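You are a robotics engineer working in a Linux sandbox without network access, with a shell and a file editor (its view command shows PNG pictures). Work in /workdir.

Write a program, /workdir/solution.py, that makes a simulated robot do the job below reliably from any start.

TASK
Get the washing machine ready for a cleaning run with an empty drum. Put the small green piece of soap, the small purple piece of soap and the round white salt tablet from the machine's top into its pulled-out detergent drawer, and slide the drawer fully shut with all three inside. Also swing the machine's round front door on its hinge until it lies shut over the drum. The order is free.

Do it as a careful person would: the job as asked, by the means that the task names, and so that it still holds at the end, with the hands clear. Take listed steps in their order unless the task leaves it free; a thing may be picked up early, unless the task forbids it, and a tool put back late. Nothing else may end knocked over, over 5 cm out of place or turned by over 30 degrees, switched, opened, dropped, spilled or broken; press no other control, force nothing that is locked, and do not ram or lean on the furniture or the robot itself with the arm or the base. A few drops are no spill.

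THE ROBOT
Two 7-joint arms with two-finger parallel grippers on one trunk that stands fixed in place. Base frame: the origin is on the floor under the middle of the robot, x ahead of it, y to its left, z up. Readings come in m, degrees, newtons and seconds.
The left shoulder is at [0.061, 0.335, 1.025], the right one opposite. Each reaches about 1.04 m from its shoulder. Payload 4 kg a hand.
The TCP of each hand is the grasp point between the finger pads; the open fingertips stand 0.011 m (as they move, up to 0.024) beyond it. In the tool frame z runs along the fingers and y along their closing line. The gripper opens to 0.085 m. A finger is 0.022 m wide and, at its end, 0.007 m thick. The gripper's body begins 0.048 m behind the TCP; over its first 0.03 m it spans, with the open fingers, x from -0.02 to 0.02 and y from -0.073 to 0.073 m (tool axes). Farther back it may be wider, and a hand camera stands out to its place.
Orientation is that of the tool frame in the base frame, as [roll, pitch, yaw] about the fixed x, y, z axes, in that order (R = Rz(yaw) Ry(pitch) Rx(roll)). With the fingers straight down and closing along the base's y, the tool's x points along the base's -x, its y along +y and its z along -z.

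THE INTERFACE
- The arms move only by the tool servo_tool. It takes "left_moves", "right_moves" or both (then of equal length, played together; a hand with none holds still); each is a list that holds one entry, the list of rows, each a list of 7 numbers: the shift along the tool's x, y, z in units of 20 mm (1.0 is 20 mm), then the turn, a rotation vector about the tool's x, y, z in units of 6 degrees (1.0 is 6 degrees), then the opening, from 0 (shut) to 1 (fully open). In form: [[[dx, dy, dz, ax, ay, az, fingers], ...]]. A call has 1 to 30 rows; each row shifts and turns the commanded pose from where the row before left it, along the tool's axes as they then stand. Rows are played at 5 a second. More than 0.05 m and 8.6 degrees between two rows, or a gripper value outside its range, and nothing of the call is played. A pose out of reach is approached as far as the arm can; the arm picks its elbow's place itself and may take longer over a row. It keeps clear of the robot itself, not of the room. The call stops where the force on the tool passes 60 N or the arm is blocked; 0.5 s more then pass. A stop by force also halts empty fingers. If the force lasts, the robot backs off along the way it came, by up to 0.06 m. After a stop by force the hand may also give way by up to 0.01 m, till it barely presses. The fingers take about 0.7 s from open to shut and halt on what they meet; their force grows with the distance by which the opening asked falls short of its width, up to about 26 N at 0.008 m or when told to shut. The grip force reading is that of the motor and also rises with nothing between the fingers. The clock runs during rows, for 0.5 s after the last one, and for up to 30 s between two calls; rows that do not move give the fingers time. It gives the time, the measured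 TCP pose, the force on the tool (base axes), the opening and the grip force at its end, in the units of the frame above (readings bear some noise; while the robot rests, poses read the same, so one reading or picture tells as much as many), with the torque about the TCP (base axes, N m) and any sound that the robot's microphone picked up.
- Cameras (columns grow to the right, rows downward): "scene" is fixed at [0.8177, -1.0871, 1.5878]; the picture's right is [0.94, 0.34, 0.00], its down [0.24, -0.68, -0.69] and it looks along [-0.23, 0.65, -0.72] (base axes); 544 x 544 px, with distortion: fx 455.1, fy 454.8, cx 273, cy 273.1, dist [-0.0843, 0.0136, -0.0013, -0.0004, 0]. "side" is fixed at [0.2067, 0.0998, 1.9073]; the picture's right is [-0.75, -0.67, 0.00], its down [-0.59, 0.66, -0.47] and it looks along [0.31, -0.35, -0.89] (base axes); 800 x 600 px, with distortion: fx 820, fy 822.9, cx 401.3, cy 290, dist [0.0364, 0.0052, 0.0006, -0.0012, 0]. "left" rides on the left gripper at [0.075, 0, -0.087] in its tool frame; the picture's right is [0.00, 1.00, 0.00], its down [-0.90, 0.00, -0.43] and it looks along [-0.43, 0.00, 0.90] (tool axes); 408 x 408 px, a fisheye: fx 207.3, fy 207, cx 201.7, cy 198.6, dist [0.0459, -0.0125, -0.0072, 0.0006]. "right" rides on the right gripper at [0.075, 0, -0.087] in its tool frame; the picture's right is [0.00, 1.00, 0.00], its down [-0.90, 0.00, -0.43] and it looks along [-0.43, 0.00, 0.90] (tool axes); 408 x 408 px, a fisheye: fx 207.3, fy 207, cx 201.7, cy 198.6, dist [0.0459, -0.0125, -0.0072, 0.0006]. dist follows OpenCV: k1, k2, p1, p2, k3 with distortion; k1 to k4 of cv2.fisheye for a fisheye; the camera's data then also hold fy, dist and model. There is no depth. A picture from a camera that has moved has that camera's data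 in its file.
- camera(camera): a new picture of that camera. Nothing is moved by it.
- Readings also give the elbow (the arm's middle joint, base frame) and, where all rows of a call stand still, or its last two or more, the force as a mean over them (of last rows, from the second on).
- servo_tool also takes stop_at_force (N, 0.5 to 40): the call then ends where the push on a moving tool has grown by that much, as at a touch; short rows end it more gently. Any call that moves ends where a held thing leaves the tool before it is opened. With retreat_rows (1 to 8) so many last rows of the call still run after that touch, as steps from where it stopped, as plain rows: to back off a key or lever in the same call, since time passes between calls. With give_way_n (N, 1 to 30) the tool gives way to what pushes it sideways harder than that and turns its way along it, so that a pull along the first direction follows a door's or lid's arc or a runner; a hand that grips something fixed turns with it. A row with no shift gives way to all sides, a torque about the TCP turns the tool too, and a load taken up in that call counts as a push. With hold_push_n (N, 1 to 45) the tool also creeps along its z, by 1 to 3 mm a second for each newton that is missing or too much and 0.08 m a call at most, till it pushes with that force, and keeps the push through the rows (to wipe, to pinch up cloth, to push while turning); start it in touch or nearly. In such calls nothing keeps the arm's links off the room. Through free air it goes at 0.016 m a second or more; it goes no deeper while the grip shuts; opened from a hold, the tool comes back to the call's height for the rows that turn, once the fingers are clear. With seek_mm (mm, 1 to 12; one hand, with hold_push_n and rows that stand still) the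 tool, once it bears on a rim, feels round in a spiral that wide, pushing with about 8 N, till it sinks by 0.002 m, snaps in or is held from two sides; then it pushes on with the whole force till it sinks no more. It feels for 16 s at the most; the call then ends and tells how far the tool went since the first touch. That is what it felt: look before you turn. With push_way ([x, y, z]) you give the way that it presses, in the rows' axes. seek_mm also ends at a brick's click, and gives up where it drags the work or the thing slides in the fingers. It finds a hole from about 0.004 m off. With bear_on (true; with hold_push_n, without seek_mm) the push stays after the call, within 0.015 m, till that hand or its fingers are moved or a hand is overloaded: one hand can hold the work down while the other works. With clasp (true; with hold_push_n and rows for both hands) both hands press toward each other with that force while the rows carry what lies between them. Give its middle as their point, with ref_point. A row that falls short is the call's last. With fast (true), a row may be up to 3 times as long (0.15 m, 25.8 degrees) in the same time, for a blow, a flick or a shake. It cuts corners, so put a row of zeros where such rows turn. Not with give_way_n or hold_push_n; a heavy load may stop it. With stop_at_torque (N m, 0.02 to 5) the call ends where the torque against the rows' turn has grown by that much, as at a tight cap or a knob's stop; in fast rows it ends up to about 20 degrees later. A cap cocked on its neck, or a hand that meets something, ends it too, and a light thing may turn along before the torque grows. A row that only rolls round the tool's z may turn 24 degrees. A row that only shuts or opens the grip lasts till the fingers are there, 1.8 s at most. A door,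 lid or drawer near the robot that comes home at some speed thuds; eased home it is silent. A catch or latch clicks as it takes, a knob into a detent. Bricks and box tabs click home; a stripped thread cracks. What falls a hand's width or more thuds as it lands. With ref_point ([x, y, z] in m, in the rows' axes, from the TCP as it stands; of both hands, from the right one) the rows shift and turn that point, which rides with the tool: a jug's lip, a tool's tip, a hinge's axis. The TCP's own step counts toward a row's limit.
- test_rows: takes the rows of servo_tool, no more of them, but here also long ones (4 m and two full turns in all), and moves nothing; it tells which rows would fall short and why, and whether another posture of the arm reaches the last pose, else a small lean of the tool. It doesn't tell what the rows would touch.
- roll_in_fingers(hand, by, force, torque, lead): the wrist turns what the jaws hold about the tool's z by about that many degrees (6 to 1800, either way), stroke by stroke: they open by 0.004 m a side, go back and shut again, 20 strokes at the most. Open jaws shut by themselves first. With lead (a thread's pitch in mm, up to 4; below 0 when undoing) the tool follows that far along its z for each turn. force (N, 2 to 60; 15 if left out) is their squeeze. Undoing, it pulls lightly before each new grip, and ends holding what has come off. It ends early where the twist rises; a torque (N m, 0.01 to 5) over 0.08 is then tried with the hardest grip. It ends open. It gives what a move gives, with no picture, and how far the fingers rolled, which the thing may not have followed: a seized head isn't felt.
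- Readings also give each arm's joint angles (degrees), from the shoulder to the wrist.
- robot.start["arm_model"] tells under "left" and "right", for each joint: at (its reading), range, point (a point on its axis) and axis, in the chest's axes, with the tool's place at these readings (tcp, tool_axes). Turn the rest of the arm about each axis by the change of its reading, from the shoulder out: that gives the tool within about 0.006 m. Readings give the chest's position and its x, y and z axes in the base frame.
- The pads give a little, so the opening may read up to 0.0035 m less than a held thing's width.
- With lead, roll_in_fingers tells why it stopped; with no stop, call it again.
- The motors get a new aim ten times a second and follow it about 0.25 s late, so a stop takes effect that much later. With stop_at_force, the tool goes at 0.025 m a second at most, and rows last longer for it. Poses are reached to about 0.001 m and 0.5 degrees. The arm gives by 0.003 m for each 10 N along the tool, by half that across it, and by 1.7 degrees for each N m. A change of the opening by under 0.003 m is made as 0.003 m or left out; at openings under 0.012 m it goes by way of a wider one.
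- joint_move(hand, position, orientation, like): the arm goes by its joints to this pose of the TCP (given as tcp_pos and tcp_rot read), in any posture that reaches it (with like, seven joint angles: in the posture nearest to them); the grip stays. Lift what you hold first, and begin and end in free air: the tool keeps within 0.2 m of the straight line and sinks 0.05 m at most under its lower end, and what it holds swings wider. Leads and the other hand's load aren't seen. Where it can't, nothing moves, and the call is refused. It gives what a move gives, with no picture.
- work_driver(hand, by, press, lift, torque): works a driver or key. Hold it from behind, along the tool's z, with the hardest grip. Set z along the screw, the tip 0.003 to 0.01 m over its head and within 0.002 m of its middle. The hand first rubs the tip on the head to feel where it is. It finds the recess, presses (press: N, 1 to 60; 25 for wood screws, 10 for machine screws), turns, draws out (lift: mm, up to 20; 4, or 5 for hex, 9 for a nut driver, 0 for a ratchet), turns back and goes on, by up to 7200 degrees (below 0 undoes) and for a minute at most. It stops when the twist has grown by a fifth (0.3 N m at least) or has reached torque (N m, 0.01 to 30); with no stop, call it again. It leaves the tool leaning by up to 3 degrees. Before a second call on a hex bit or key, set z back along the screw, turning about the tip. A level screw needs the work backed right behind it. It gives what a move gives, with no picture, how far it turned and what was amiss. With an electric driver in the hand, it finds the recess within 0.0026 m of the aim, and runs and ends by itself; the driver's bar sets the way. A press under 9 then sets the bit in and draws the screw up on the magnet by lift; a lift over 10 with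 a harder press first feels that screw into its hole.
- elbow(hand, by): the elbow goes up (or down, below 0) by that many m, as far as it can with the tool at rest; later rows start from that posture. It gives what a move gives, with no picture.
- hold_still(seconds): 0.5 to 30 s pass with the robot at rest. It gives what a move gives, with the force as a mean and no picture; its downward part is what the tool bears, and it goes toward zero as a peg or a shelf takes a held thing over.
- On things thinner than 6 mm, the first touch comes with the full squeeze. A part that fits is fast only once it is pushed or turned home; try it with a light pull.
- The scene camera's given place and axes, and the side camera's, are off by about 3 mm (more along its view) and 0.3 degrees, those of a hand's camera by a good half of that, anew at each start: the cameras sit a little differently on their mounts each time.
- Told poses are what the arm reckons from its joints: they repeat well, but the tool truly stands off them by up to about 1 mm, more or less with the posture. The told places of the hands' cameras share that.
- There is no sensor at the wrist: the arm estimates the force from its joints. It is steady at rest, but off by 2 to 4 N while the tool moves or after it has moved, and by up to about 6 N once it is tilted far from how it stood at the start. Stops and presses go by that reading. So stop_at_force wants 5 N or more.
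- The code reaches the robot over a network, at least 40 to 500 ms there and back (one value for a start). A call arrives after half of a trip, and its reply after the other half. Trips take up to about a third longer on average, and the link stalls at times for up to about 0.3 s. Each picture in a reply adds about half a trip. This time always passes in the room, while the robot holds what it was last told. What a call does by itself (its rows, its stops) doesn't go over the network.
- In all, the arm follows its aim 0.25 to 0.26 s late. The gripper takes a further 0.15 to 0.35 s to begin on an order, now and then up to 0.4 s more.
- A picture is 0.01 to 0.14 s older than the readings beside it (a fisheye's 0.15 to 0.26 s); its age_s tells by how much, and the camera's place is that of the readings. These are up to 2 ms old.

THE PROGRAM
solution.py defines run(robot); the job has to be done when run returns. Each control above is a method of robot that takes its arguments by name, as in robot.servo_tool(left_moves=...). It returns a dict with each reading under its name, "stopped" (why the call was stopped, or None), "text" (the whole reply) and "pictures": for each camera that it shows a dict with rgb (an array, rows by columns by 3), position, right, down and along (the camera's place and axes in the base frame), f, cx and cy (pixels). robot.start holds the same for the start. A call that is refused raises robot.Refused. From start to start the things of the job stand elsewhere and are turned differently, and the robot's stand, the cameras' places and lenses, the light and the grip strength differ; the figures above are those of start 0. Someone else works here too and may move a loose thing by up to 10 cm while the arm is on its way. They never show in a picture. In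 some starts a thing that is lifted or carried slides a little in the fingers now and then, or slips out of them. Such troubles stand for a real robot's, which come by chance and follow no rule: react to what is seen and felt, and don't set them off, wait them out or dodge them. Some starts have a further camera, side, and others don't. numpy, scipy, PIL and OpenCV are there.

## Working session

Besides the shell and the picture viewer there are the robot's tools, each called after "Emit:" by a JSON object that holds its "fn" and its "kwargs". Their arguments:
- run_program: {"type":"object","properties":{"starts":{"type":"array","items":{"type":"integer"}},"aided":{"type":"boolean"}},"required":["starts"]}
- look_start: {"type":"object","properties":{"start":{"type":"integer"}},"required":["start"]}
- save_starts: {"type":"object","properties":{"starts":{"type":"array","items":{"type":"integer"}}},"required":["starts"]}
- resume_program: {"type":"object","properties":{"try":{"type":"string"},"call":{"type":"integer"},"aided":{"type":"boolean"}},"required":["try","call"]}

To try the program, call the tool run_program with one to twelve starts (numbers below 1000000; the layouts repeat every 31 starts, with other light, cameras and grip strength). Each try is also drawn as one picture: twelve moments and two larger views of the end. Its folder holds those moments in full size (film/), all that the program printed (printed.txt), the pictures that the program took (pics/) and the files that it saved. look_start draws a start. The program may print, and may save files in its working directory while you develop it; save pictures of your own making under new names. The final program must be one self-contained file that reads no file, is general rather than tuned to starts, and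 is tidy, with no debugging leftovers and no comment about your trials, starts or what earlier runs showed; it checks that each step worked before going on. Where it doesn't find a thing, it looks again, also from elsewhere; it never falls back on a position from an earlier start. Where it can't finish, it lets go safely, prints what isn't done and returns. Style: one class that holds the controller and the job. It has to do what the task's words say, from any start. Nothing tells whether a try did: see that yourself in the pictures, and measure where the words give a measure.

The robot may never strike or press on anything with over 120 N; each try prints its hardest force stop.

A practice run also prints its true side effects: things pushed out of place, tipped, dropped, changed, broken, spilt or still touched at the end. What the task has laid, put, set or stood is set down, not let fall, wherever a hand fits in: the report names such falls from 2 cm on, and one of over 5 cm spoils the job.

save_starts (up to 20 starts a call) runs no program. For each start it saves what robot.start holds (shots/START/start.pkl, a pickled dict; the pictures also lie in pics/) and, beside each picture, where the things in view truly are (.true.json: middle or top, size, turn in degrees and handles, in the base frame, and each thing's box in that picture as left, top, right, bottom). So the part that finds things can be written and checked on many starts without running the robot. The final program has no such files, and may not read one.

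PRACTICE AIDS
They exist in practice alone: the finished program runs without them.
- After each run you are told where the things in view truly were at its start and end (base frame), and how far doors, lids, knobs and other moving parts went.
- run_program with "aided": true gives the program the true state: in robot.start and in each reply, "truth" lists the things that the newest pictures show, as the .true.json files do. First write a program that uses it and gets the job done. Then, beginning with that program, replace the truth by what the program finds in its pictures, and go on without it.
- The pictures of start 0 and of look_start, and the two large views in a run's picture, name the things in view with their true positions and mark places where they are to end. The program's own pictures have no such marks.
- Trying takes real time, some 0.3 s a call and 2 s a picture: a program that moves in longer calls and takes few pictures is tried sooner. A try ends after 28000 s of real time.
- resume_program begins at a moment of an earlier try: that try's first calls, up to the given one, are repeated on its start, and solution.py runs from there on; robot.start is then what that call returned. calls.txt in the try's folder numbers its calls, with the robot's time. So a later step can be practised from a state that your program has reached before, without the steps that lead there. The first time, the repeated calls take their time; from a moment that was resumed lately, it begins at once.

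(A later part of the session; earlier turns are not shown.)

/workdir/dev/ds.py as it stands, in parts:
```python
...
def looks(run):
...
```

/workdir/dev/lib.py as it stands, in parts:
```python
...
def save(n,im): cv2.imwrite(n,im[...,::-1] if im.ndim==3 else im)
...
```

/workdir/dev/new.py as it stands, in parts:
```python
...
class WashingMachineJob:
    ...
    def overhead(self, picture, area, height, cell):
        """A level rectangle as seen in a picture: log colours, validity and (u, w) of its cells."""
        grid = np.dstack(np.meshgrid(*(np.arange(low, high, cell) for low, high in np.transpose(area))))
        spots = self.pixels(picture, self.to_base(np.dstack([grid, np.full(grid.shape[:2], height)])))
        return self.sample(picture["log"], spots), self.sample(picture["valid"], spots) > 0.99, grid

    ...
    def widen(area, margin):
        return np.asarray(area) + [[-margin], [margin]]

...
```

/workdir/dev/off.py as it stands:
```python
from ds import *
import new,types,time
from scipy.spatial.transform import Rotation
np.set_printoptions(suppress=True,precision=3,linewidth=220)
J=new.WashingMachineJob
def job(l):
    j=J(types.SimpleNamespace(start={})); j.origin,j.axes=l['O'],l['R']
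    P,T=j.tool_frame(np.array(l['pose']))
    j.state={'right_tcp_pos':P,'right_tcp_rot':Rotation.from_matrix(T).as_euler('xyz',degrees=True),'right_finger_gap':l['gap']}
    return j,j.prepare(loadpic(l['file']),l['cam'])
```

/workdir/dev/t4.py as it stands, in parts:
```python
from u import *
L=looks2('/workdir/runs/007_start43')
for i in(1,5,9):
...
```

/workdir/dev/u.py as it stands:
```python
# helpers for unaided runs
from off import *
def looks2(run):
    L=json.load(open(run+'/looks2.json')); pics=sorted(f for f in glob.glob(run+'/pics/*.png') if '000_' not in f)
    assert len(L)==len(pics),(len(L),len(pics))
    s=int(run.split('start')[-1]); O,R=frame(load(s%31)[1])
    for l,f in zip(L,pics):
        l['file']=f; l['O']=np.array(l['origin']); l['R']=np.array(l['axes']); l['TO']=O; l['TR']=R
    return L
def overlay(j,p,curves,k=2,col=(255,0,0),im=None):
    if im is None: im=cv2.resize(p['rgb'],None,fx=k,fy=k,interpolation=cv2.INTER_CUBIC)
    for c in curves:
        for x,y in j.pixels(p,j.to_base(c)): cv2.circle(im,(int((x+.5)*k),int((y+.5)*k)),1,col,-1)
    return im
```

```bash
cd /workdir/runs; cat > ../dev/tr.sh <<'E'
#!/bin/bash
# compact trace
sed -E 's/the force on the tool changed by as much as was asked.*line[^ ]*/TOUCH/; s/ q \[[^]]*\] el \[[^]]*\]//; s/\{.stop_at_force.: ([0-9]+)\}/sf\1/; s/ +/ /g' $1/trace.txt | cut -c1-${2:-230}
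E
chmod +x ../dev/tr.sh; ../dev/tr.sh 008_start62 | grep -v -e '^ posture' -e 'None$'
```

```text
groove [ 0.5216 -0.2738 0. ] -45.0 [1.4696 0.3473 0.7544 0.4284]
 play t 7.2 [ 0.1202 0.0004 1.1009 54.8148 25.2001] gap 0.0852 F [-1.4, -0.9, 1.1] 
 play t 8.1 [ 0.1199 -0.0009 1.0996 55.2258 24.8003] gap 0.0852 F [-0.3, -1.3, 0.8] 
LOOK 0 locate_machine
groove [ 0.528 -0.2759 0. ] -45.0 [0.4738 0. 0.4518 0.2433]
groove [ 0.5258 -0.2766 0. ] -45.0 [0.7556 0. 0.7281 0.3908]
 play t 12.9 [-0.0003 -0.0698 0.9294 -0.1741 15. ] gap 0.0852 F [-0.5, -0.2, 0.7] 
LOOK 1 measure_drawer
outline drawer_outline [0.15 1.6795]
find tablet 0.72 -0.0 [-0.063 -0.15 0. ]
 play t 16.7 [ 0.1197 0.0007 1.1008 55.2737 24.9003] gap 0.0852 F [-0.5, -1.3, -1.9] 
LOOK 2 survey_top
find green soap 0.85 0.68 [ 0.1058 0.3418 174. ]
find purple soap 0.85 0.7 [ 0.287 0.2849 172. ]
find tablet 0.85 0.78 [0.011 0.256 0. ]
plan salt tablet [ 0.0098 0.2532 0.877 67.5 10. ] [0.049 0.027] [0.0722 0.0578 0.0873]
 play t 21.6 [ 0.0085 0.2491 0.937 67.2826 10. ] gap 0.0492 F [-1.1, -0.6, -0.6] 
LOOK 3 line_up
find tablet 0.85 1.16 [0.0075 0.2585 0. ]
plan salt tablet [ 0.0063 0.2557 0.877 67.5 10. ] [0.049 0.027] [0.0715 0.0543 0.0871]
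 play t 24.3 [ 0.0048 0.2528 0.9071 67.7 10.1 ] gap 0.0492 F [-0.5, -1.2, 0.6] 
LOOK 4 line_up
find tablet 0.85 0.72 [0.0085 0.258 0. ]
 play sf8 t 28.0 [ 0.0079 0.2557 0.8763 67.4 10. ] gap 0.0492 F [-1.1, -0.6, 1.2] 
 fingers (0.0,) 0.0268 30.1
 play t 30.6 [ 0.0074 0.2557 0.9068 67.3 9.9 ] gap 0.0268 F [-0.8, -0.4, -2.0] 
 play t 33.0 [ 0.0969 0.0801 0.9068 0.1179 10.3 ] gap 0.0268 F [-1.4, -0.4, -0.6] 
 play t 35.4 [ 0.0864 -0.0618 0.8235 -0.2 9.8 ] gap 0.0268 F [-1.1, -0.1, 0.5] 
 play sf6 t 39.3 [ 0.0865 -0.0622 0.7467 -0.1 9.8 ] gap 0.0268 F [-2.0, -1.5, 0.9] 
lowered -0.0007
 fingers (0.0378,) 0.0376 0.2
 play t 42.8 [ 0.0871 -0.0622 0.9308 0.2172 9.9 ] gap 0.0376 F [-0.9, -0.3, -0.8] 
 play t 44.6 [ 0.0004 -0.0698 0.9296 -0.2739 15.1 ] gap 0.0848 F [-0.5, -0.5, -1.5] 
LOOK 5 measure_drawer
outline drawer_outline [0.153 1.6789]
find tablet 0.72 1.13 [ 0.09 -0.0645 0. ]
 play t 48.5 [ 0.1204 -0.0002 1.0997 55.1419 24.8 ] gap 0.0848 F [-0.6, 0.3, 0.9] 
LOOK 6 survey_top
find green soap 0.85 0.68 [ 0.1052 0.342 174. ]
find purple soap 0.85 0.75 [ 0.2868 0.2851 174. ]
plan green soap [ 0.1046 0.336 0.8763 84. 28. ] [0.065 0.043] [0.0406 0.1527 0.0472]
 play t 53.5 [ 0.103 0.3217 0.9334 84.2067 27.8001] gap 0.0648 F [-0.5, -1.8, 0.5] 
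LOOK 7 line_up
find green soap 0.85 0.92 [ 0.1045 0.34 174. ]
plan green soap [ 0.1038 0.3339 0.8763 84. 28. ] [0.065 0.043] [0.0426 0.152 0.0484]
 play t 56.0 [ 0.1035 0.3272 0.9078 83.9058 28.1001] gap 0.0648 F [-0.7, -0.7, 1.7] 
LOOK 8 line_up
find green soap 0.85 0.92 [ 0.1042 0.3399 174. ]
 play sf8 t 59.8 [ 0.1031 0.3335 0.8755 84.1532 27.9 ] gap 0.0648 F [-0.3, -1.8, 0.7] 
 fingers (0.0,) 0.0432 29.7
 play t 62.8 [ 0.1026 0.3335 0.9056 84.3 27.9 ] gap 0.0432 F [0.3, -2.3, -0.8] 
 play t 65.1 [ 0.0569 0.1147 0.9074 61.7884 28.1006] gap 0.0432 F [-0.5, -0.3, 0.4] 
 play sf6 t 67.1 [ 0.0573 0.115 0.8767 61.7058 28.1001] gap 0.0432 F [0.7, -1.3, 3.6] 
lowered -0.0003
 fingers (0.0542,) 0.054 0.1
 play t 69.5 [ 0.0499 0.102 0.933 61.7529 28.1 ] gap 0.054 F [0.4, -1.6, 0.5] 
 play t 71.8 [ 0.1213 0.0007 1.1011 55.4582 24.7 ] gap 0.054 F [-1.1, 0.1, 0.1] 
 play t 73.1 [ 0.1198 0.0002 1.0996 55. 25.2 ] gap 0.0848 F [-0.2, -0.9, 0.5] 
LOOK 9 survey_top
find green soap 0.85 0.83 [ 0.0615 0.1211 154. ]
find purple soap 0.85 0.74 [ 0.2868 0.2845 168. ]
plan green soap [ 0.0615 0.1211 0.8756 -26. 0. ] [0.047 0.025] [0.1045 0.161 0.0984]
 play t 78.2 [ 0.062 0.1217 0.9365 -26.4003 0.1 ] gap 0.0468 F [-0.9, -0.4, -0.5] 
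LOOK 10 line_up
find green soap 0.85 0.87 [ 0.0606 0.1212 152. ]
plan green soap [ 0.0606 0.1212 0.8756 -28. 0. ] [0.047 0.025] [0.105 0.1605 0.098 ]
 play t 80.8 [ 0.0601 0.1217 0.9054 -27.6003 -0.1 ] gap 0.0468 F [-0.1, -0.3, -1.2] 
LOOK 11 line_up
find green soap 0.85 0.85 [ 0.0607 0.1215 152. ]
 play sf8 t 84.5 [ 0.0605 0.1212 0.8747 -28.2 0. ] gap 0.0468 F [0.0, -0.9, 0.3] 
 fingers (0.0,) 0.0248 30.2
 play t 87.6 [ 0.0604 0.1208 0.9058 -28.2 0. ] gap 0.0248 F [-0.4, -1.3, -2.3] 
 play t 89.1 [ 0.0036 0.0805 0.906 -0. -0.2 ] gap 0.0248 F [-0.7, -0.6, -1.3] 
 play t 91.4 [-0.005 -0.0637 0.8228 -0.2 -0.2 ] gap 0.0248 F [-0.4, -0.8, -0.6] 
 play sf6 t 95.5 [-0.0061 -0.0638 0.7491 -0.0997 -0.2 ] gap 0.0248 F [0.1, -1.1, -0.2] stopped in row 16 (right hand): TOUCH as far along as the tool got
lowered 0.0035
 fingers (0.0358,) 0.0356 0.0
 play t 100.4 [-0.0078 -0.0636 0.9296 -0.1 0.3 ] gap 0.0356 F [-0.8, 0.2, -1.3] 
 play t 102.0 [ 0.0006 -0.0702 0.93 -0.3 14.9 ] gap 0.0852 F [-0.6, 0.1, -1.1] 
LOOK 12 measure_drawer
outline drawer_outline [0.153 1.6672]
find green soap 0.72 0.86 [-0.0081 -0.065 2. ]
find tablet 0.72 1.16 [ 0.09 -0.0645 0. ]
 play t 105.9 [ 0.1194 0.0003 1.1 55.2148 25.2001] gap 0.0852 F [-0.7, -0.3, -0.8] 
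LOOK 13 survey_top
find purple soap 0.85 0.72 [ 0.2865 0.2847 174. ]
plan purple soap [ 0.2856 0.2757 0.8751 84. 48. ] [0.058 0.036] [0.0365 0.2107 0.0243]
 play t 110.7 [ 0.2817 0.2509 0.9295 84.2477 47.6002] gap 0.058 F [1.1, -2.4, 1.3] 
LOOK 14 line_up
find purple soap 0.85 0.9 [ 0.2844 0.2828 174. ]
plan purple soap [ 0.2835 0.2739 0.8751 84. 48. ] [0.058 0.036] [0.0393 0.2128 0.0231]
 play t 113.1 [ 0.2836 0.2614 0.9052 84.0514 48.0002] gap 0.058 F [0.4, -1.5, 3.0] 
LOOK 15 line_up
find purple soap 0.85 0.91 [ 0.2845 0.2827 172. ]
 play sf8 t 116.8 [ 0.2829 0.2747 0.8749 84.0991 48.4007] gap 0.058 F [0.3, -2.4, 1.4] 
 fingers (0.0,) 0.0364 29.7
 play t 120.0 [ 0.2833 0.2745 0.9056 84.0243 48.4004] gap 0.0364 F [0.3, -2.5, -1.2] 
 play t 121.8 [ 0.1636 0.1885 0.9058 72.3255 48.5011] gap 0.0 F [0.9, -0.9, 1.4] stopped in row 6 (right hand): the held thing left the tool; the commanded pose is now the measured one
 play t 124.7 [ 0.156 0.1651 0.9601 72.4004 48.5007] gap 0.0 F [0.0, -2.6, 0.7] 
 play t 127.0 [ 0.1199 -0.0004 1.0999 54.9839 24.8001] gap 0.0 F [0.1, -1.7, -0.8] 
RECOVERED
 play t 128.4 [ 0.1205 -0.0001 1.1002 55.0852 25.2001] gap 0.0848 F [-0.4, -0.9, 0.0] 
LOOK 16 survey_top
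find purple soap 0.85 0.83 [ 0.1929 0.2236 172. ]
plan purple soap [ 0.1928 0.2165 0.8768 89.5 35. ] [0.0616 0.036 ] [0.0898 0.254 0.0079]
 play t 132.8 [ 0.193 0.198 0.9334 89.2856 34.9002] gap 0.062 F [-0.2, -1.4, 0.6] 
LOOK 17 line_up
find purple soap 0.85 0.84 [ 0.1908 0.2193 162. ]
plan purple soap [ 0.1896 0.2131 0.877 79.5 20. ] [0.0616 0.036 ] [0.0503 0.2442 0.0046]
 play t 135.7 [ 0.189 0.2082 0.9068 79.5661 19.8 ] gap 0.062 F [-0.5, -1.3, 0.3] 
LOOK 18 line_up
find purple soap 0.85 0.82 [ 0.1907 0.218 158. ]
 play sf8 t 139.2 [ 0.1897 0.2112 0.8759 79.4026 20.0003] gap 0.062 F [-1.0, -0.6, 0.3] 
 fingers (0.0,) 0.038 29.2
 play t 142.4 [ 0.1897 0.2113 0.9064 79.4687 20.1001] gap 0.038 F [-1.3, -1.1, -0.5] 
 play t 144.4 [ 0.0567 0.1147 0.9075 61.8979 19.9003] gap 0.038 F [-0.1, -1.1, 0.1] 
 play sf6 t 146.6 [ 0.0572 0.1156 0.8771 62. 20.4 ] gap 0.0372 F [-1.2, 0.6, 2.8] 
lowered -0.0002
 fingers (0.04819999999999999,) 0.048 0.0
 play t 149.2 [ 0.0524 0.1055 0.9355 62. 20.5 ] gap 0.048 F [0.0, -0.3, -1.2] 
 play t 151.5 [ 0.1202 0.0001 1.1006 54.8836 24.7001] gap 0.048 F [-1.4, -0.7, -1.6] 
 play t 152.9 [ 0.1204 0.0002 1.0989 54.9718 25.3003] gap 0.0848 F [-0.4, -1.2, -0.2] 
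LOOK 19 survey_top
find purple soap 0.85 0.84 [ 0.0634 0.1259 156. ]
plan purple soap [ 0.0634 0.1259 0.8746 66. 0. ] [0.058 0.036] [0.1 0.1533 0.0734]
 play t 157.0 [ 0.0623 0.1254 0.9351 65.9997 -0.2 ] gap 0.058 F [-0.7, -0.7, 0.5] 
LOOK 20 line_up
find purple soap 0.85 0.86 [ 0.0626 0.1247 154. ]
plan purple soap [ 0.0626 0.1247 0.8746 64. 0. ] [0.058 0.036] [0.1013 0.1533 0.0736]
 play t 159.6 [ 0.063 0.1253 0.9049 64.1998 -0.1 ] gap 0.058 F [-1.1, -1.5, -0.4] 
LOOK 21 line_up
find purple soap 0.85 0.85 [ 0.0625 0.1245 152. ]
 play sf8 t 163.3 [ 0.0622 0.1249 0.8746 63.7997 0.1 ] gap 0.058 F [-0.9, -1.2, 2.2] 
 fingers (0.0,) 0.036 30.0
 play t 165.9 [ 0.0627 0.1242 0.9054 63.7997 0.1 ] gap 0.036 F [-0.5, 0.2, -1.4] 
 play t 168.0 [ 0.0533 0.0849 0.9039 6.5991 -0.1 ] gap 0.0 F [0.4, 0.4, -0.5] stopped in row 9 (right hand): the held thing left the tool; the commanded pose is now the measured one
 play t 171.0 [0.0536 0.0848 0.9644 6.5 0. ] gap 0.0 F [0.0, -0.6, -1.6] 
 play t 173.3 [ 0.1205 -0.0002 1.0993 55.2424 25.1 ] gap 0.0 F [-0.6, -0.2, -0.9] 
RECOVERED
 play t 174.6 [ 0.1201 -0.0004 1.0998 55.0426 25.2 ] gap 0.0852 F [-0.6, -0.3, -0.4] 
LOOK 22 survey_top
find purple soap 0.85 0.87 [ 0.0545 0.0986 116. ]
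plan purple soap [ 0.0545 0.0986 0.8752 116. 0. ] [0.052 0.03 ] [0.1262 0.1306 0.0814]
 play t 178.9 [ 0.0545 0.0987 0.9359 116.1 0. ] gap 0.0524 F [-1.4, -0.5, -0.1] 
LOOK 23 line_up
find purple soap 0.85 0.88 [ 0.0538 0.0974 118. ]
plan purple soap [ 0.0538 0.0974 0.8752 118. 0. ] [0.052 0.03 ] [0.1275 0.131 0.0824]
 play t 181.5 [ 0.0544 0.0976 0.9053 117.8 0. ] gap 0.0524 F [-0.7, -0.2, -0.1] 
LOOK 24 line_up
find purple soap 0.85 0.87 [ 0.0544 0.0973 118. ]
 play sf8 t 185.2 [ 0.0541 0.0973 0.8743 118.1002 -0.1 ] gap 0.0524 F [0.0, -1.4, -0.3] 
 fingers (0.0,) 0.0296 29.9
 play t 187.9 [ 0.0539 0.0969 0.9054 118.1002 -0.1 ] gap 0.0296 F [-0.4, -1.0, -2.0] 
 play t 191.8 [ 0.0517 0.0806 0.9042 0.2002 -0.1 ] gap 0.0296 F [-1.2, -0.7, -1.3] 
 play t 194.1 [ 0.0427 -0.0639 0.8227 -0.2 0. ] gap 0.0296 F [-0.6, -0.6, -0.7] 
 play sf6 t 198.2 [ 0.0422 -0.0632 0.747 -0.1993 -0.2 ] gap 0.0296 F [-1.0, 0.1, 1.0] stopped in row 16 (right hand): TOUCH as far along as the tool got
lowered 0.0017
 fingers (0.0406,) 0.0404 0.0
 play t 203.2 [ 0.0419 -0.0646 0.9303 0.3 -0. ] gap 0.0404 F [-0.7, -1.4, -2.1] 
 play t 205.0 [ 0.0001 -0.0696 0.9302 0.2508 14.7001] gap 0.0848 F [-0.6, 0.2, -0.6] 
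LOOK 25 measure_drawer
outline drawer_outline [0.154 1.6233]
find green soap 0.72 0.86 [-0.0083 -0.066 4. ]
find purple soap 0.72 0.87 [ 0.0433 -0.0662 178. ]
find tablet 0.72 1.09 [ 0.09 -0.0655 0. ]
 play t 207.3 [ 0.0002 -0.0695 0.9302 -0.3262 15.2 ] gap 0.0848 F [-0.8, 0.7, -0.3] 
LOOK 26 measure_drawer
outline drawer_outline [0.154 1.6394]
 play t 212.2 [ 0.1705 -0.2209 0.899 -99.9005 0.1 ] gap 0.0848 F [-1.1, 0.7, -0.2] 
 play t 214.1 [ 0.07 -0.1887 0.8421 -89.8995 0.1 ] gap 0.0 F [-1.4, -0.8, -0.4] 
 play sf8 t 216.4 [ 0.07 -0.1891 0.8019 -90. 0. ] gap 0.0 F [-0.8, -1.6, -0.6] 
 play sf12 t 223.5 [ 0.0697 -0.0264 0.7988 -90.1 -16.3 ] gap 0.0 F [-1.8, -1.7, -0.6] 
 play sf12 t 229.7 [ 0.0699 -0.0093 0.7983 -90.3 -17.4 ] gap 0.0 F [-1.7, -2.2, 0.3] stopped in row 27 (right hand): TOUCH as far along as the tool got
 play t 231.7 [ 0.0704 -0.0607 0.9303 -90.2917 -17.8002] gap 0.0 F [-0.5, -0.9, -0.4] 
 play t 235.0 [ 0.0003 -0.0691 0.9298 0.175 14.5 ] gap 0.0848 F [-1.1, 0.0, -0.9] 
LOOK 27 measure_drawer
outline drawer_outline [0.005 0.8229]
 play t 240.0 [ 0.1706 -0.2196 0.9002 -99.7 -0. ] gap 0.0848 F [-1.1, 0.1, -1.4] 
 play t 240.8 [ 0.1704 -0.2194 0.9005 -100.1 0. ] gap 0.0848 F [-1.0, 0.2, -1.5] 
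LOOK 28 measure_door
outline door_outline [60.5 1.6131]
 play t 244.9 [ 0.1012 -0.3133 0.6992 -135.3 0.1 ] gap 0.0 F [-0.9, -1.3, -1.1] 
 play sf8 t 248.9 [ 0.1016 -0.3133 0.6138 -135.2 0.1 ] gap 0.0 F [-0.8, -1.2, 0.0] 
 play sf15 t 263.6 [ 0.3171 -0.0595 0.6078 -93.35 -30.0003] gap 0.0 F [-2.2, -2.2, 0.9] 
 play sf18 t 268.4 [ 0.321 -0.037 0.606 -88.3012 -29.6001] gap 0.0 F [-1.7, -3.0, 0.6] stopped in row 20 (right hand): TOUCH as far along as the tool got heard: click
 play t 270.8 [ 0.3223 -0.128 0.7559 -87.85 -30. ] gap 0.0 F [0.2, -1.8, 0.2] 
 play t 273.1 [ 0.169 -0.2211 0.8996 -100.3031 -0.6 ] gap 0.0848 F [1.1, -0.4, -0.9] 
LOOK 29 measure_door
outline door_outline [-1.5 1.3941]
```

```bash
cd /workdir/runs; ../dev/tr.sh 008_start58 170 | grep -v -e '^ posture' -e 'None$' | awk '/^LOOK|^find|^plan|stopped|fingers|lowered|RECOV|outline|groove/' | head -120
```

```text
groove [ 0.5619 -0.1698 0. ] -45.0 [1.2209 0.282 0.7767 0.832 ]
LOOK 0 locate_machine
groove [ 0.5619 -0.1656 0. ] -45.0 [0.5417 0. 0.382 0.2594]
groove [ 0.5612 -0.1663 0. ] -44.75 [0.7294 0.0004 0.696 0.3847]
LOOK 1 measure_drawer
outline drawer_outline [0.154 1.6176]
find tablet 0.72 -0.0 [-0.063 -0.154 0. ]
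LOOK 2 survey_top
find green soap 0.85 0.84 [ 0.0445 0.0934 34. ]
find purple soap 0.85 0.79 [ 0.0082 0.2764 104. ]
find tablet 0.85 0.53 [0.014 0.382 0. ]
plan green soap [ 0.0445 0.0934 0.8756 34. 0. ] [0.047 0.025] [0.0766 0.1589 0.0986]
LOOK 3 line_up
find green soap 0.85 0.9 [ 0.0458 0.0919 34. ]
plan green soap [ 0.0458 0.0919 0.8756 34. 0. ] [0.047 0.025] [0.0773 0.1609 0.0973]
LOOK 4 line_up
find green soap 0.85 0.89 [ 0.0453 0.0917 34. ]
 fingers (0.0,) 0.0248 40.3
 play t 34.5 [ 0.0899 0.0813 0.9055 6.5507 -0.2 ] gap 0.0 F [-1.3, 0.1, 0.0] stopped in row 5 (right hand): the held thing left the tool; the commanded pose is now the me
RECOVERED
LOOK 5 survey_top
find green soap 0.85 0.87 [ 0.0607 0.0908 26. ]
find purple soap 0.85 0.76 [ 0.0085 0.2762 96. ]
find tablet 0.85 0.65 [0.0155 0.3835 0. ]
plan green soap [ 0.0607 0.0908 0.8756 26. 0. ] [0.047 0.025] [0.0716 0.1747 0.0882]
LOOK 6 line_up
find green soap 0.85 0.9 [ 0.062 0.0898 24. ]
plan green soap [ 0.062 0.0898 0.8756 24. 0. ] [0.047 0.025] [0.0719 0.177 0.0883]
LOOK 7 line_up
find green soap 0.85 0.89 [ 0.0614 0.0892 24. ]
 fingers (0.0,) 0.0248 40.0
lowered -0.0001
 fingers (0.0358,) 0.0356 0.0
LOOK 8 measure_drawer
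outline drawer_outline [0.154 1.6312]
find green soap 0.72 0.92 [ 0.0916 -0.0644 0. ]
find tablet 0.72 -0.0 [-0.063 -0.154 0. ]
LOOK 9 survey_top
find purple soap 0.85 0.8 [ 0.0083 0.2764 104. ]
find tablet 0.85 0.71 [0.0155 0.385 0. ]
plan purple soap [ 0.0099 0.2698 0.8776 104. 28. ] [0.052 0.03 ] [0.0528 0.073 0.0761]
LOOK 10 line_up
find purple soap 0.85 0.91 [ 0.0107 0.2725 106. ]
plan purple soap [ 0.0126 0.2659 0.8776 106. 28. ] [0.052 0.03 ] [0.0519 0.0783 0.0793]
LOOK 11 line_up
find purple soap 0.85 0.9 [ 0.0107 0.2722 106. ]
 fingers (0.0,) 0.0295 40.3
 play sf6 t 92.5 [ 0.0572 0.1146 0.8772 62.1971 28.1 ] gap 0.0295 F [-1.2, 2.3, 3.2] stopped in row 7 (right hand): TOUCH as far along as the tool got
lowered -0.0001
 fingers (0.040499999999999994,) 0.0405 0.0
LOOK 12 survey_top
find purple soap 0.85 0.85 [ 0.0576 0.1207 62. ]
find tablet 0.85 0.84 [0.0155 0.388 0. ]
plan purple soap [ 0.0576 0.1207 0.8752 62. 0. ] [0.052 0.03 ] [0.0473 0.1515 0.0793]
LOOK 13 line_up
find purple soap 0.85 0.89 [ 0.0588 0.1186 62. ]
plan purple soap [ 0.0588 0.1186 0.8752 62. 0. ] [0.052 0.03 ] [0.0486 0.1537 0.078 ]
LOOK 14 line_up
find purple soap 0.85 0.9 [ 0.0586 0.1181 62. ]
 fingers (0.0,) 0.0295 39.8
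 play t 116.7 [ 0.0305 0.0987 0.9058 30.6507 0.4 ] gap 0.0 F [0.8, -0.2, 1.2] stopped in row 5 (right hand): the held thing left the tool; the commanded pose is now the m
RECOVERED
LOOK 15 survey_top
find purple soap 0.85 0.84 [ 0.0473 0.1079 52. ]
find tablet 0.85 0.59 [0.014 0.385 0. ]
plan purple soap [ 0.0473 0.1079 0.8752 52. 0. ] [0.052 0.03 ] [0.0629 0.152 0.0895]
LOOK 16 line_up
find purple soap 0.85 0.88 [ 0.0485 0.1055 52. ]
plan purple soap [ 0.0485 0.1055 0.8752 52. 0. ] [0.052 0.03 ] [0.0644 0.1543 0.0882]
LOOK 17 line_up
find purple soap 0.85 0.87 [ 0.0482 0.1053 54. ]
 fingers (0.0,) 0.0295 39.7
lowered -0.0015
 fingers (0.040499999999999994,) 0.0405 0.0
LOOK 18 measure_drawer
outline drawer_outline [0.154 1.6453]
find green soap 0.72 0.91 [ 0.0913 -0.0642 0. ]
find purple soap 0.72 0.88 [-0.0055 -0.063 2. ]
find tablet 0.72 0.08 [ 0.111 -0.091 0. ]
LOOK 19 survey_top
find tablet 0.85 0.42 [0.017 0.376 0. ]
plan salt tablet [ 0.015 0.3686 0.8774 75. 35. ] [0.049 0.027] [0.0203 0.0474 0.1309]
LOOK 20 line_up
find tablet 0.85 1.33 [0.0165 0.3845 0. ]
plan salt tablet [ 0.0143 0.3761 0.8767 75. 42. ] [0.049 0.027] [0.046 0.0523 0.1314]
LOOK 21 line_up
find tablet 0.85 1.32 [0.016 0.384 0. ]
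 fingers (0.0,) 0.0267 40.0
lowered -0.0003
 fingers (0.0377,) 0.0384 0.1
LOOK 22 survey_top
find tablet 0.85 1.2 [0.056 0.1225 0. ]
plan salt tablet [ 0.056 0.1225 0.8754 67.5 0. ] [0.049 0.027] [0.0463 0.1493 0.0825]
LOOK 23 line_up
find tablet 0.85 0.99 [0.057 0.1235 0. ]
plan salt tablet [ 0.057 0.1235 0.8754 67.5 0. ] [0.049 0.027] [0.045 0.1495 0.0818]
LOOK 24 line_up
find tablet 0.85 0.35 [0.058 0.123 0. ]
RECOVERED
LOOK 25 survey_top
find tablet 0.85 1.06 [0.056 0.1225 0. ]
plan salt tablet [ 0.056 0.1225 0.8754 67.5 0. ] [0.049 0.027] [0.0463 0.1493 0.0825]
LOOK 26 line_up
find tablet 0.85 0.97 [0.0585 0.1235 0. ]
plan salt tablet [ 0.0585 0.1235 0.8754 67.5 0. ] [0.049 0.027] [0.0444 0.1507 0.0805]
LOOK 27 line_up
find tablet 0.85 0.33 [0.058 0.123 0. ]
RECOVERED
LOOK 28 survey_top
find tablet 0.85 1.15 [0.056 0.124 0. ]
plan salt tablet [ 0.056 0.124 0.8754 67.5 0. ] [0.049 0.027] [0.045 0.1484 0.0822]
LOOK 29 line_up
find tablet 0.85 1.04 [0.0585 0.1235 0. ]
plan salt tablet [ 0.0585 0.1235 0.8754 67.5 0. ] [0.049 0.027] [0.0444 0.1507 0.0801]
LOOK 30 line_up
find tablet 0.85 0.41 [0.058 0.123 0. ]
 fingers (0.0,) 0.0267 39.7
lowered -0.0007
 fingers (0.0375,) 0.0372 0.1
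LOOK 31 measure_drawer
```

```bash
cd /workdir/dev; cat > t5.py <<'E'
from u import *
import sys
L=looks2('/workdir/runs/'+sys.argv[1]); ims=[]
for i in map(int,sys.argv[2:]):
    j,p=job(L[i]); im=cv2.resize(p['rgb'],(612,612),interpolation=cv2.INTER_CUBIC)
    c=cv2.findContours(cv2.resize((p['valid']>0).astype(np.uint8),(612,612)),cv2.RETR_LIST,cv2.CHAIN_APPROX_NONE)[0]; cv2.drawContours(im,c,-1,(255,0,0),1)
    cv2.putText(im,'%d %s'%(i,L[i]['tag']),(5,15),0,.5,(255,255,0),1); ims.append(im)
while len(ims)%3: ims.append(0*ims[0])
save('m.png',np.vstack([np.hstack(ims[i:i+3]) for i in range(0,len(ims),3)]))
E
python t5.py 008_start58 19 23 24 31 33 2;  ../dev/tr.sh ../runs/008_start58 170 | tail -26
```

```text
 play t 243.3 [ 0.0002 -0.0697 0.9299 -0.0986 14.9001] gap 0.0853 F [0.4, -1.4, 0.5] 
LOOK 32 measure_drawer
outline drawer_outline [0.154 1.6326]
 play t 248.5 [ 0.1701 -0.2211 0.9013 -100.2505 0.3 ] gap 0.0853 F [0.6, 1.7, -0.7] 
 posture t 248.5 [ 0.1701 -0.2211 0.9013 -100.2505 0.3 ] gap 0.0853 F [0.6, 1.7, -0.7] 
 play t 250.4 [ 0.0697 -0.1896 0.8412 -89.7495 0.1 ] gap 0.0 F [1.1, 1.1, 0.4] 
 play sf8 t 252.7 [ 0.0697 -0.1881 0.8024 -90.1497 0.1 ] gap 0.0 F [-1.4, -0.9, 1.4] 
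 play sf12 t 259.9 [ 0.0696 -0.027 0.7986 -90.0391 -16.1004] gap 0.0 F [-3.6, -2.3, -1.1] 
 play sf12 t 265.6 [ 0.0694 -0.012 0.798 -89.75 -17.4 ] gap 0.0 F [-2.9, -1.7, -0.7] stopped in row 24 (right hand): TOUCH as far along as the tool got
 play t 267.9 [ 0.0686 -0.0629 0.9301 -89.8108 -17.7001] gap 0.0 F [-0.1, 0.0, -0.2] 
 play t 271.2 [ 0.001 -0.0703 0.9301 0.0755 14.8 ] gap 0.0853 F [1.3, -0.5, 0.6] 
LOOK 33 measure_drawer
outline drawer_outline [0.002 1.1239]
 play t 276.4 [ 0.1702 -0.2193 0.8999 -99.9498 -0.1 ] gap 0.0853 F [-1.8, 0.0, 0.6] 
 posture t 276.4 [ 0.1702 -0.2193 0.8999 -99.9498 -0.1 ] gap 0.0853 F [-1.8, 0.0, 0.6] 
 play t 277.4 [ 0.1699 -0.2204 0.8996 -99.85 -0.1 ] gap 0.0853 F [-1.4, 0.3, 1.3] 
LOOK 34 measure_door
outline door_outline [61. 1.5718]
 play t 281.6 [ 0.0999 -0.3148 0.699 -135.75 0. ] gap 0.0 F [0.1, -0.5, 1.0] 
 play sf8 t 285.7 [ 0.0991 -0.3132 0.6143 -135.7502 -0.1 ] gap 0.0 F [-0.6, -1.5, 2.0] 
 play sf15 t 300.5 [ 0.3171 -0.0594 0.6062 -93.1 -30. ] gap 0.0 F [-2.9, -0.5, -0.7] 
 play sf18 t 304.8 [ 0.3205 -0.0405 0.6041 -88.8011 -29.3 ] gap 0.0 F [-4.0, -0.3, 0.2] stopped in row 18 (right hand): TOUCH as far along as the tool got heard: click
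 play t 307.3 [ 0.3202 -0.1324 0.7541 -88.4997 -29.8 ] gap 0.0 F [-1.5, -0.6, -0.9] 
 play t 309.6 [ 0.1701 -0.2194 0.9006 -100.0514 -0.4 ] gap 0.0853 F [0.6, -2.2, -0.8] 
LOOK 35 measure_door
outline door_outline [0. 1.3493]
```

View /workdir/dev/m.png

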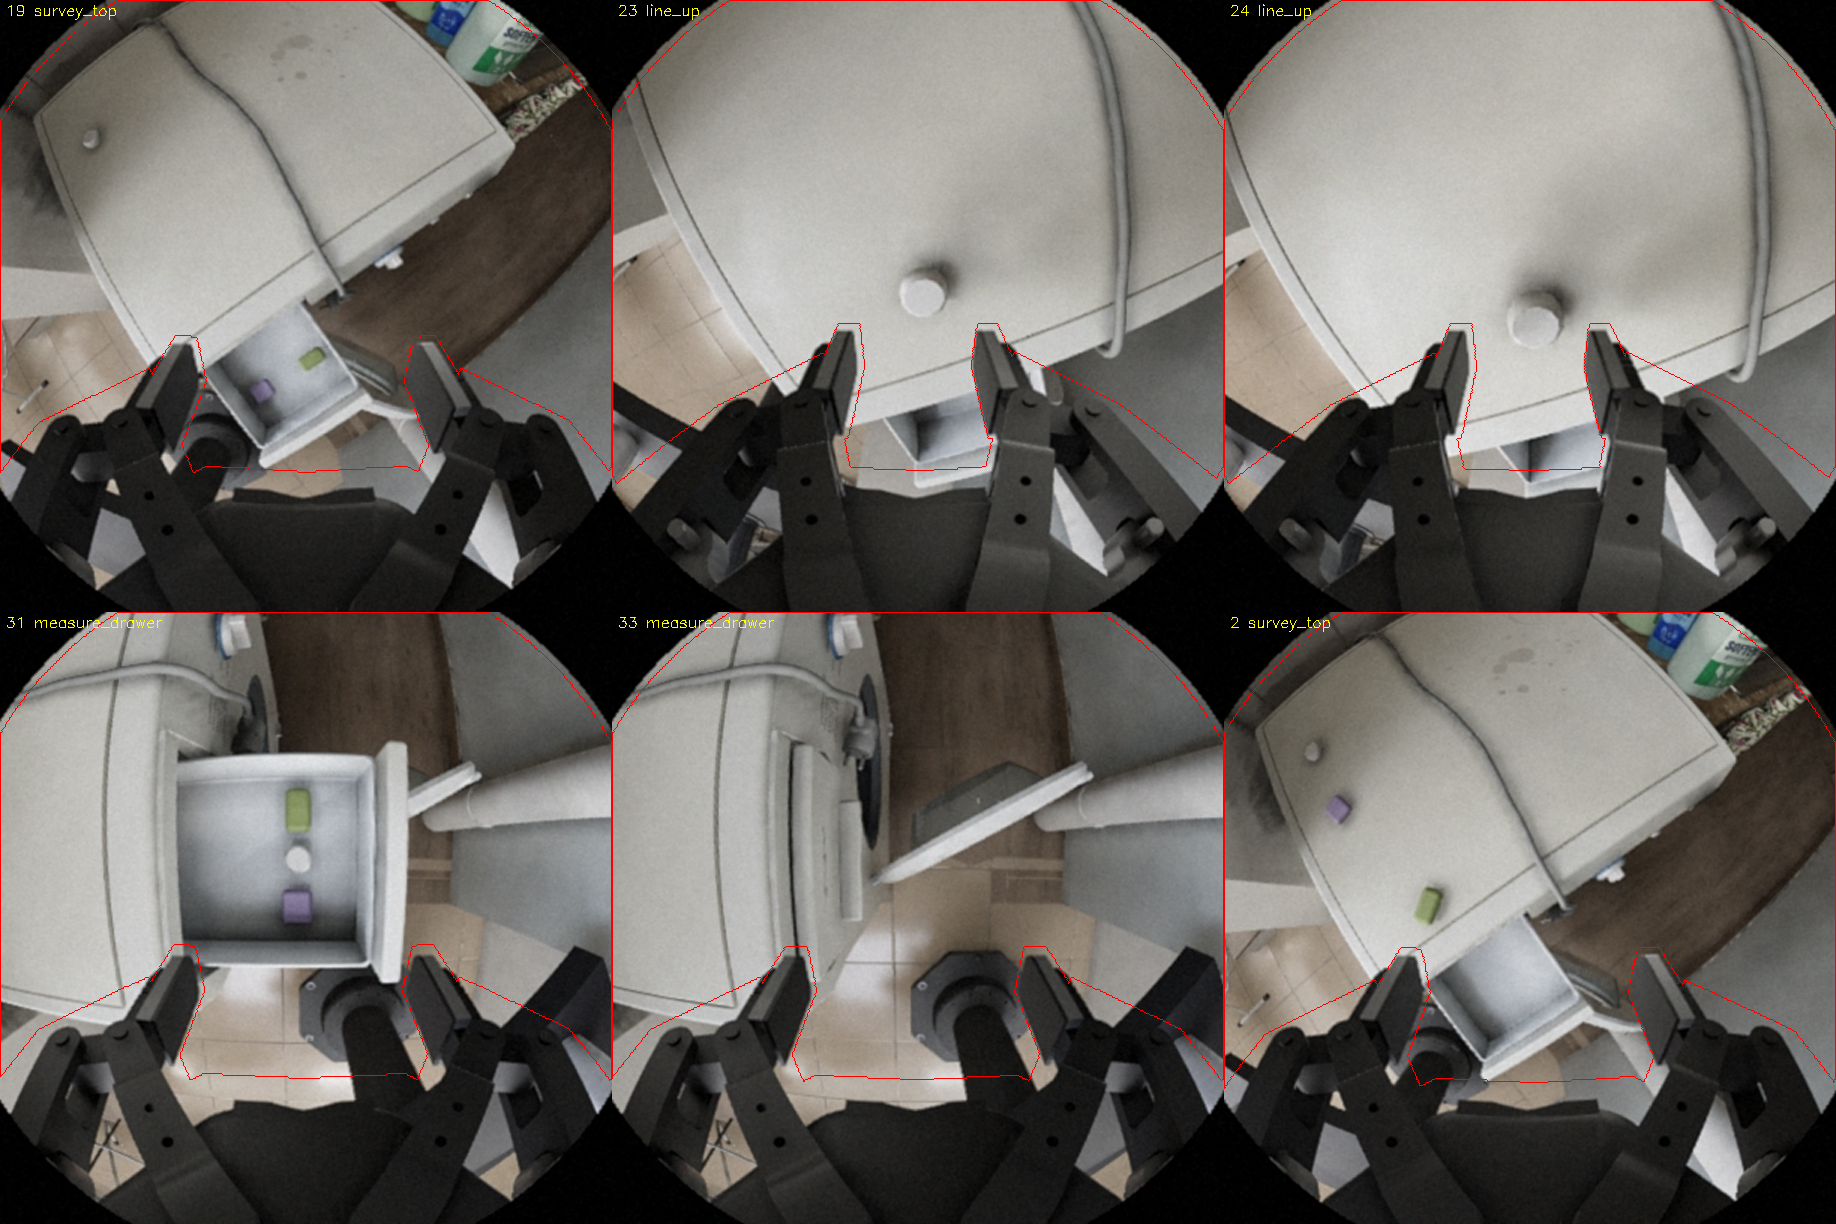

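```bash
cd /workdir/dev; cat o8.py; cat > t6.py <<'E'
from u import *
import pickle
# collect (job,picture,area,level,truth,tag) for the tablet
D=[]
for r in RUNS:
    for l in looks(r):
        if l['cam']=='right' and 'tablet' in l['items']:
            t=l['items']['tablet']; 
            if l['tag'] in('survey1','survey2','survey','hover') and t[2]>0.85 and t[2]<0.87: D.append((l,'top',t[:2]))
            if l['tag']=='drawer': D.append((l,'tray',t[:2] if t[2]<0.75 else None))
    print(set(l['tag'] for l in looks(r)))
    break
E
python t6.py
```

```text
from off import *
N={'green':'green soap','purple':'purple soap','tablet':'salt tablet'}
res={}
for r in RUNS:
    for l in looks(r):
        if l['cam']!='right': continue
        t=l['tag'].split()
        if t[0] not in('survey1','survey2','survey3','hover','drawer','down'): continue
        j,p=job(l)
        for n,name in N.items():
            c=l['items'].get(n)
            if t[0] in('hover','down'):
                if t[1]!=n or c is None: continue
                todo=[(j.widen([c[:2]]*2,0.035),0.85,t[0])]
            else: todo=[(new.TOP_AREA,0.85,'top')]+([(np.array([[-0.033,-0.12],[0.117,0.012]]),0.72,'tray')] if t[0]=='drawer' else [])
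            for area,z,kind in todo:
                sc,pl=j.find_tablet(p,area,z) if n=='tablet' else j.find_soap(p,name,area,z)
                here=c is not None and abs(c[2]-z)<0.03
                if here: vis=j.overhead(p,j.widen([c[:2]]*2,0.018),c[2],0.002)[1].mean()
                e=np.linalg.norm(pl[:2]-c[:2])*1000 if here and pl is not None else 999
                dy=abs((pl[2]-c[3]+90)%180-90) if e<999 and n!='tablet' else 0
                res.setdefault((n,kind),[]).append((round(float(sc),2),round(e,1),round(dy),round(vis,2) if here else -1,r[-7:],l['tag'],None if pl is None else pl.round(3)))
for k,v in res.items():
    good=[x for x in v if x[1]<12 and x[0]>0.36]; bad=[x for x in v if x[1]>=12 and x[0]>0.3]; miss=[x for x in v if x[3]>0.95 and not(x[1]<12 and x[0]>0.36)]
    print(k,len(v),'good',len(good),'score',np.percentile([x[0] for x in good],[0,10,50]),'err',np.percentile([x[1] for x in good],[50,90,100]),'yaw',np.percentile([x[2] for x in good],[50,90,100]))
    for x in bad: print('   BAD',x)
    for x in miss: print('   MISS',x)
{'set green', 'front', 'down green', 'down tablet', 'door pushed', 'hover purple', 'door near', 'set', 'survey3', 'set purple', 'hover tablet', 'held purple', 'hover green', 'down purple', 'survey1', 'set tablet', 'drawer', 'survey2', 'held tablet', 'held green', 'door shut', 'pushed', 'shut drawer', 'door'}
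```

```bash
cd /workdir/dev; cat > t6.py <<'E'
from u import *
from scipy import ndimage
def hue(l,c,z):
    j,p=job(l); col,valid,g=j.overhead(p,j.widen([c]*2,0.04),z,0.001)
    r=np.linalg.norm(g-c,axis=2); a=col[(r<0.008)&valid]; b=col[(r>0.022)&(r<0.035)&valid]
    if len(a)<50 or len(b)<50: return None
    d=np.median(a,0)-np.median(b,0); e=np.median(a[:,2]-a[:,1])-np.median(b[:,2]-b[:,1]); f=np.median(a[:,0]-a[:,1])-np.median(b[:,0]-b[:,1])
    return '%.2f/%.3f/%.3f'%(d.mean(),e,f)
for r in RUNS:
    o=[]
    for l in looks(r):
        if l['cam']=='right' and 'tablet' in l['items'] and l['tag'] in('survey1','hover tablet','down tablet','drawer'):
            t=l['items']['tablet']
            if l['tag']=='drawer' and (t[2]>0.8 or any('dr' in x for x in o)): continue
            o.append(l['tag'][:2]+' '+str(hue(l,t[:2],t[2]+0.008)))
    print(r[-7:],' '.join(o))
L=looks2('/workdir/runs/008_start58')
print([hue(L[i],np.array(c),0.866) for i,c in((19,(.0165,.3845)),(23,(.057,.1235)),(24,(.058,.123)))])
E
python t6.py
```

```text
_start2 su 0.06/0.027/-0.004 ho 0.04/0.027/-0.004 do -0.07/0.016/0.009 dr 0.11/-0.022/0.013
_start1 su 0.21/0.042/-0.007 ho 0.07/0.035/-0.005 do 0.14/0.027/-0.009 dr 0.35/0.002/0.022
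start11 su 0.13/0.040/-0.008 ho 0.05/0.028/-0.002 do 0.12/0.030/-0.005 dr 0.33/0.006/0.001
start12 su 0.23/0.034/-0.002 ho 0.23/0.025/0.001 do 0.31/0.026/-0.000 dr 0.11/-0.027/0.023
start13 su 0.14/0.036/-0.005 ho 0.10/0.034/-0.007 do 0.06/0.036/-0.009 dr 0.08/-0.020/0.016
start14 su 0.21/0.038/-0.003 ho 0.17/0.035/-0.005 do 0.55/0.060/-0.012 dr 0.11/-0.020/0.020
start19 su 0.14/0.034/0.000 ho 0.04/0.037/-0.003 do -0.21/0.038/-0.004 dr 0.50/0.004/0.012
start27 su 0.09/0.043/-0.006 ho 0.13/0.045/-0.004 do 0.08/0.050/-0.003 ho 0.08/0.037/-0.005 do -0.04/0.031/-0.005 dr 0.19/-0.026/0.023
start28 su 0.08/0.041/-0.007 ho 0.03/0.035/-0.004 do -0.14/0.028/-0.003 dr 0.27/-0.007/0.015
start29 su 0.08/0.027/-0.006 ho 0.11/0.024/-0.003 do 0.44/0.024/0.006 dr 0.14/-0.024/0.018
_start4 su 0.19/0.044/-0.006 ho 0.06/0.038/-0.005 do 0.02/0.029/-0.002 dr 0.06/-0.017/0.013
_start6 su 0.21/0.065/-0.015 ho 0.21/0.070/-0.009 do 0.14/0.053/-0.004 ho 0.03/0.030/-0.004 do -0.09/0.027/-0.006 dr 0.45/0.006/0.013
_start8 su 0.37/0.060/-0.013 ho 0.21/0.038/-0.002 do 0.07/0.029/0.000 ho 0.03/0.030/-0.004 do -0.00/0.026/-0.003 dr 0.17/-0.022/0.019
['0.16/0.055/-0.006', '0.04/0.028/-0.004', '-0.09/0.025/0.001']
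```

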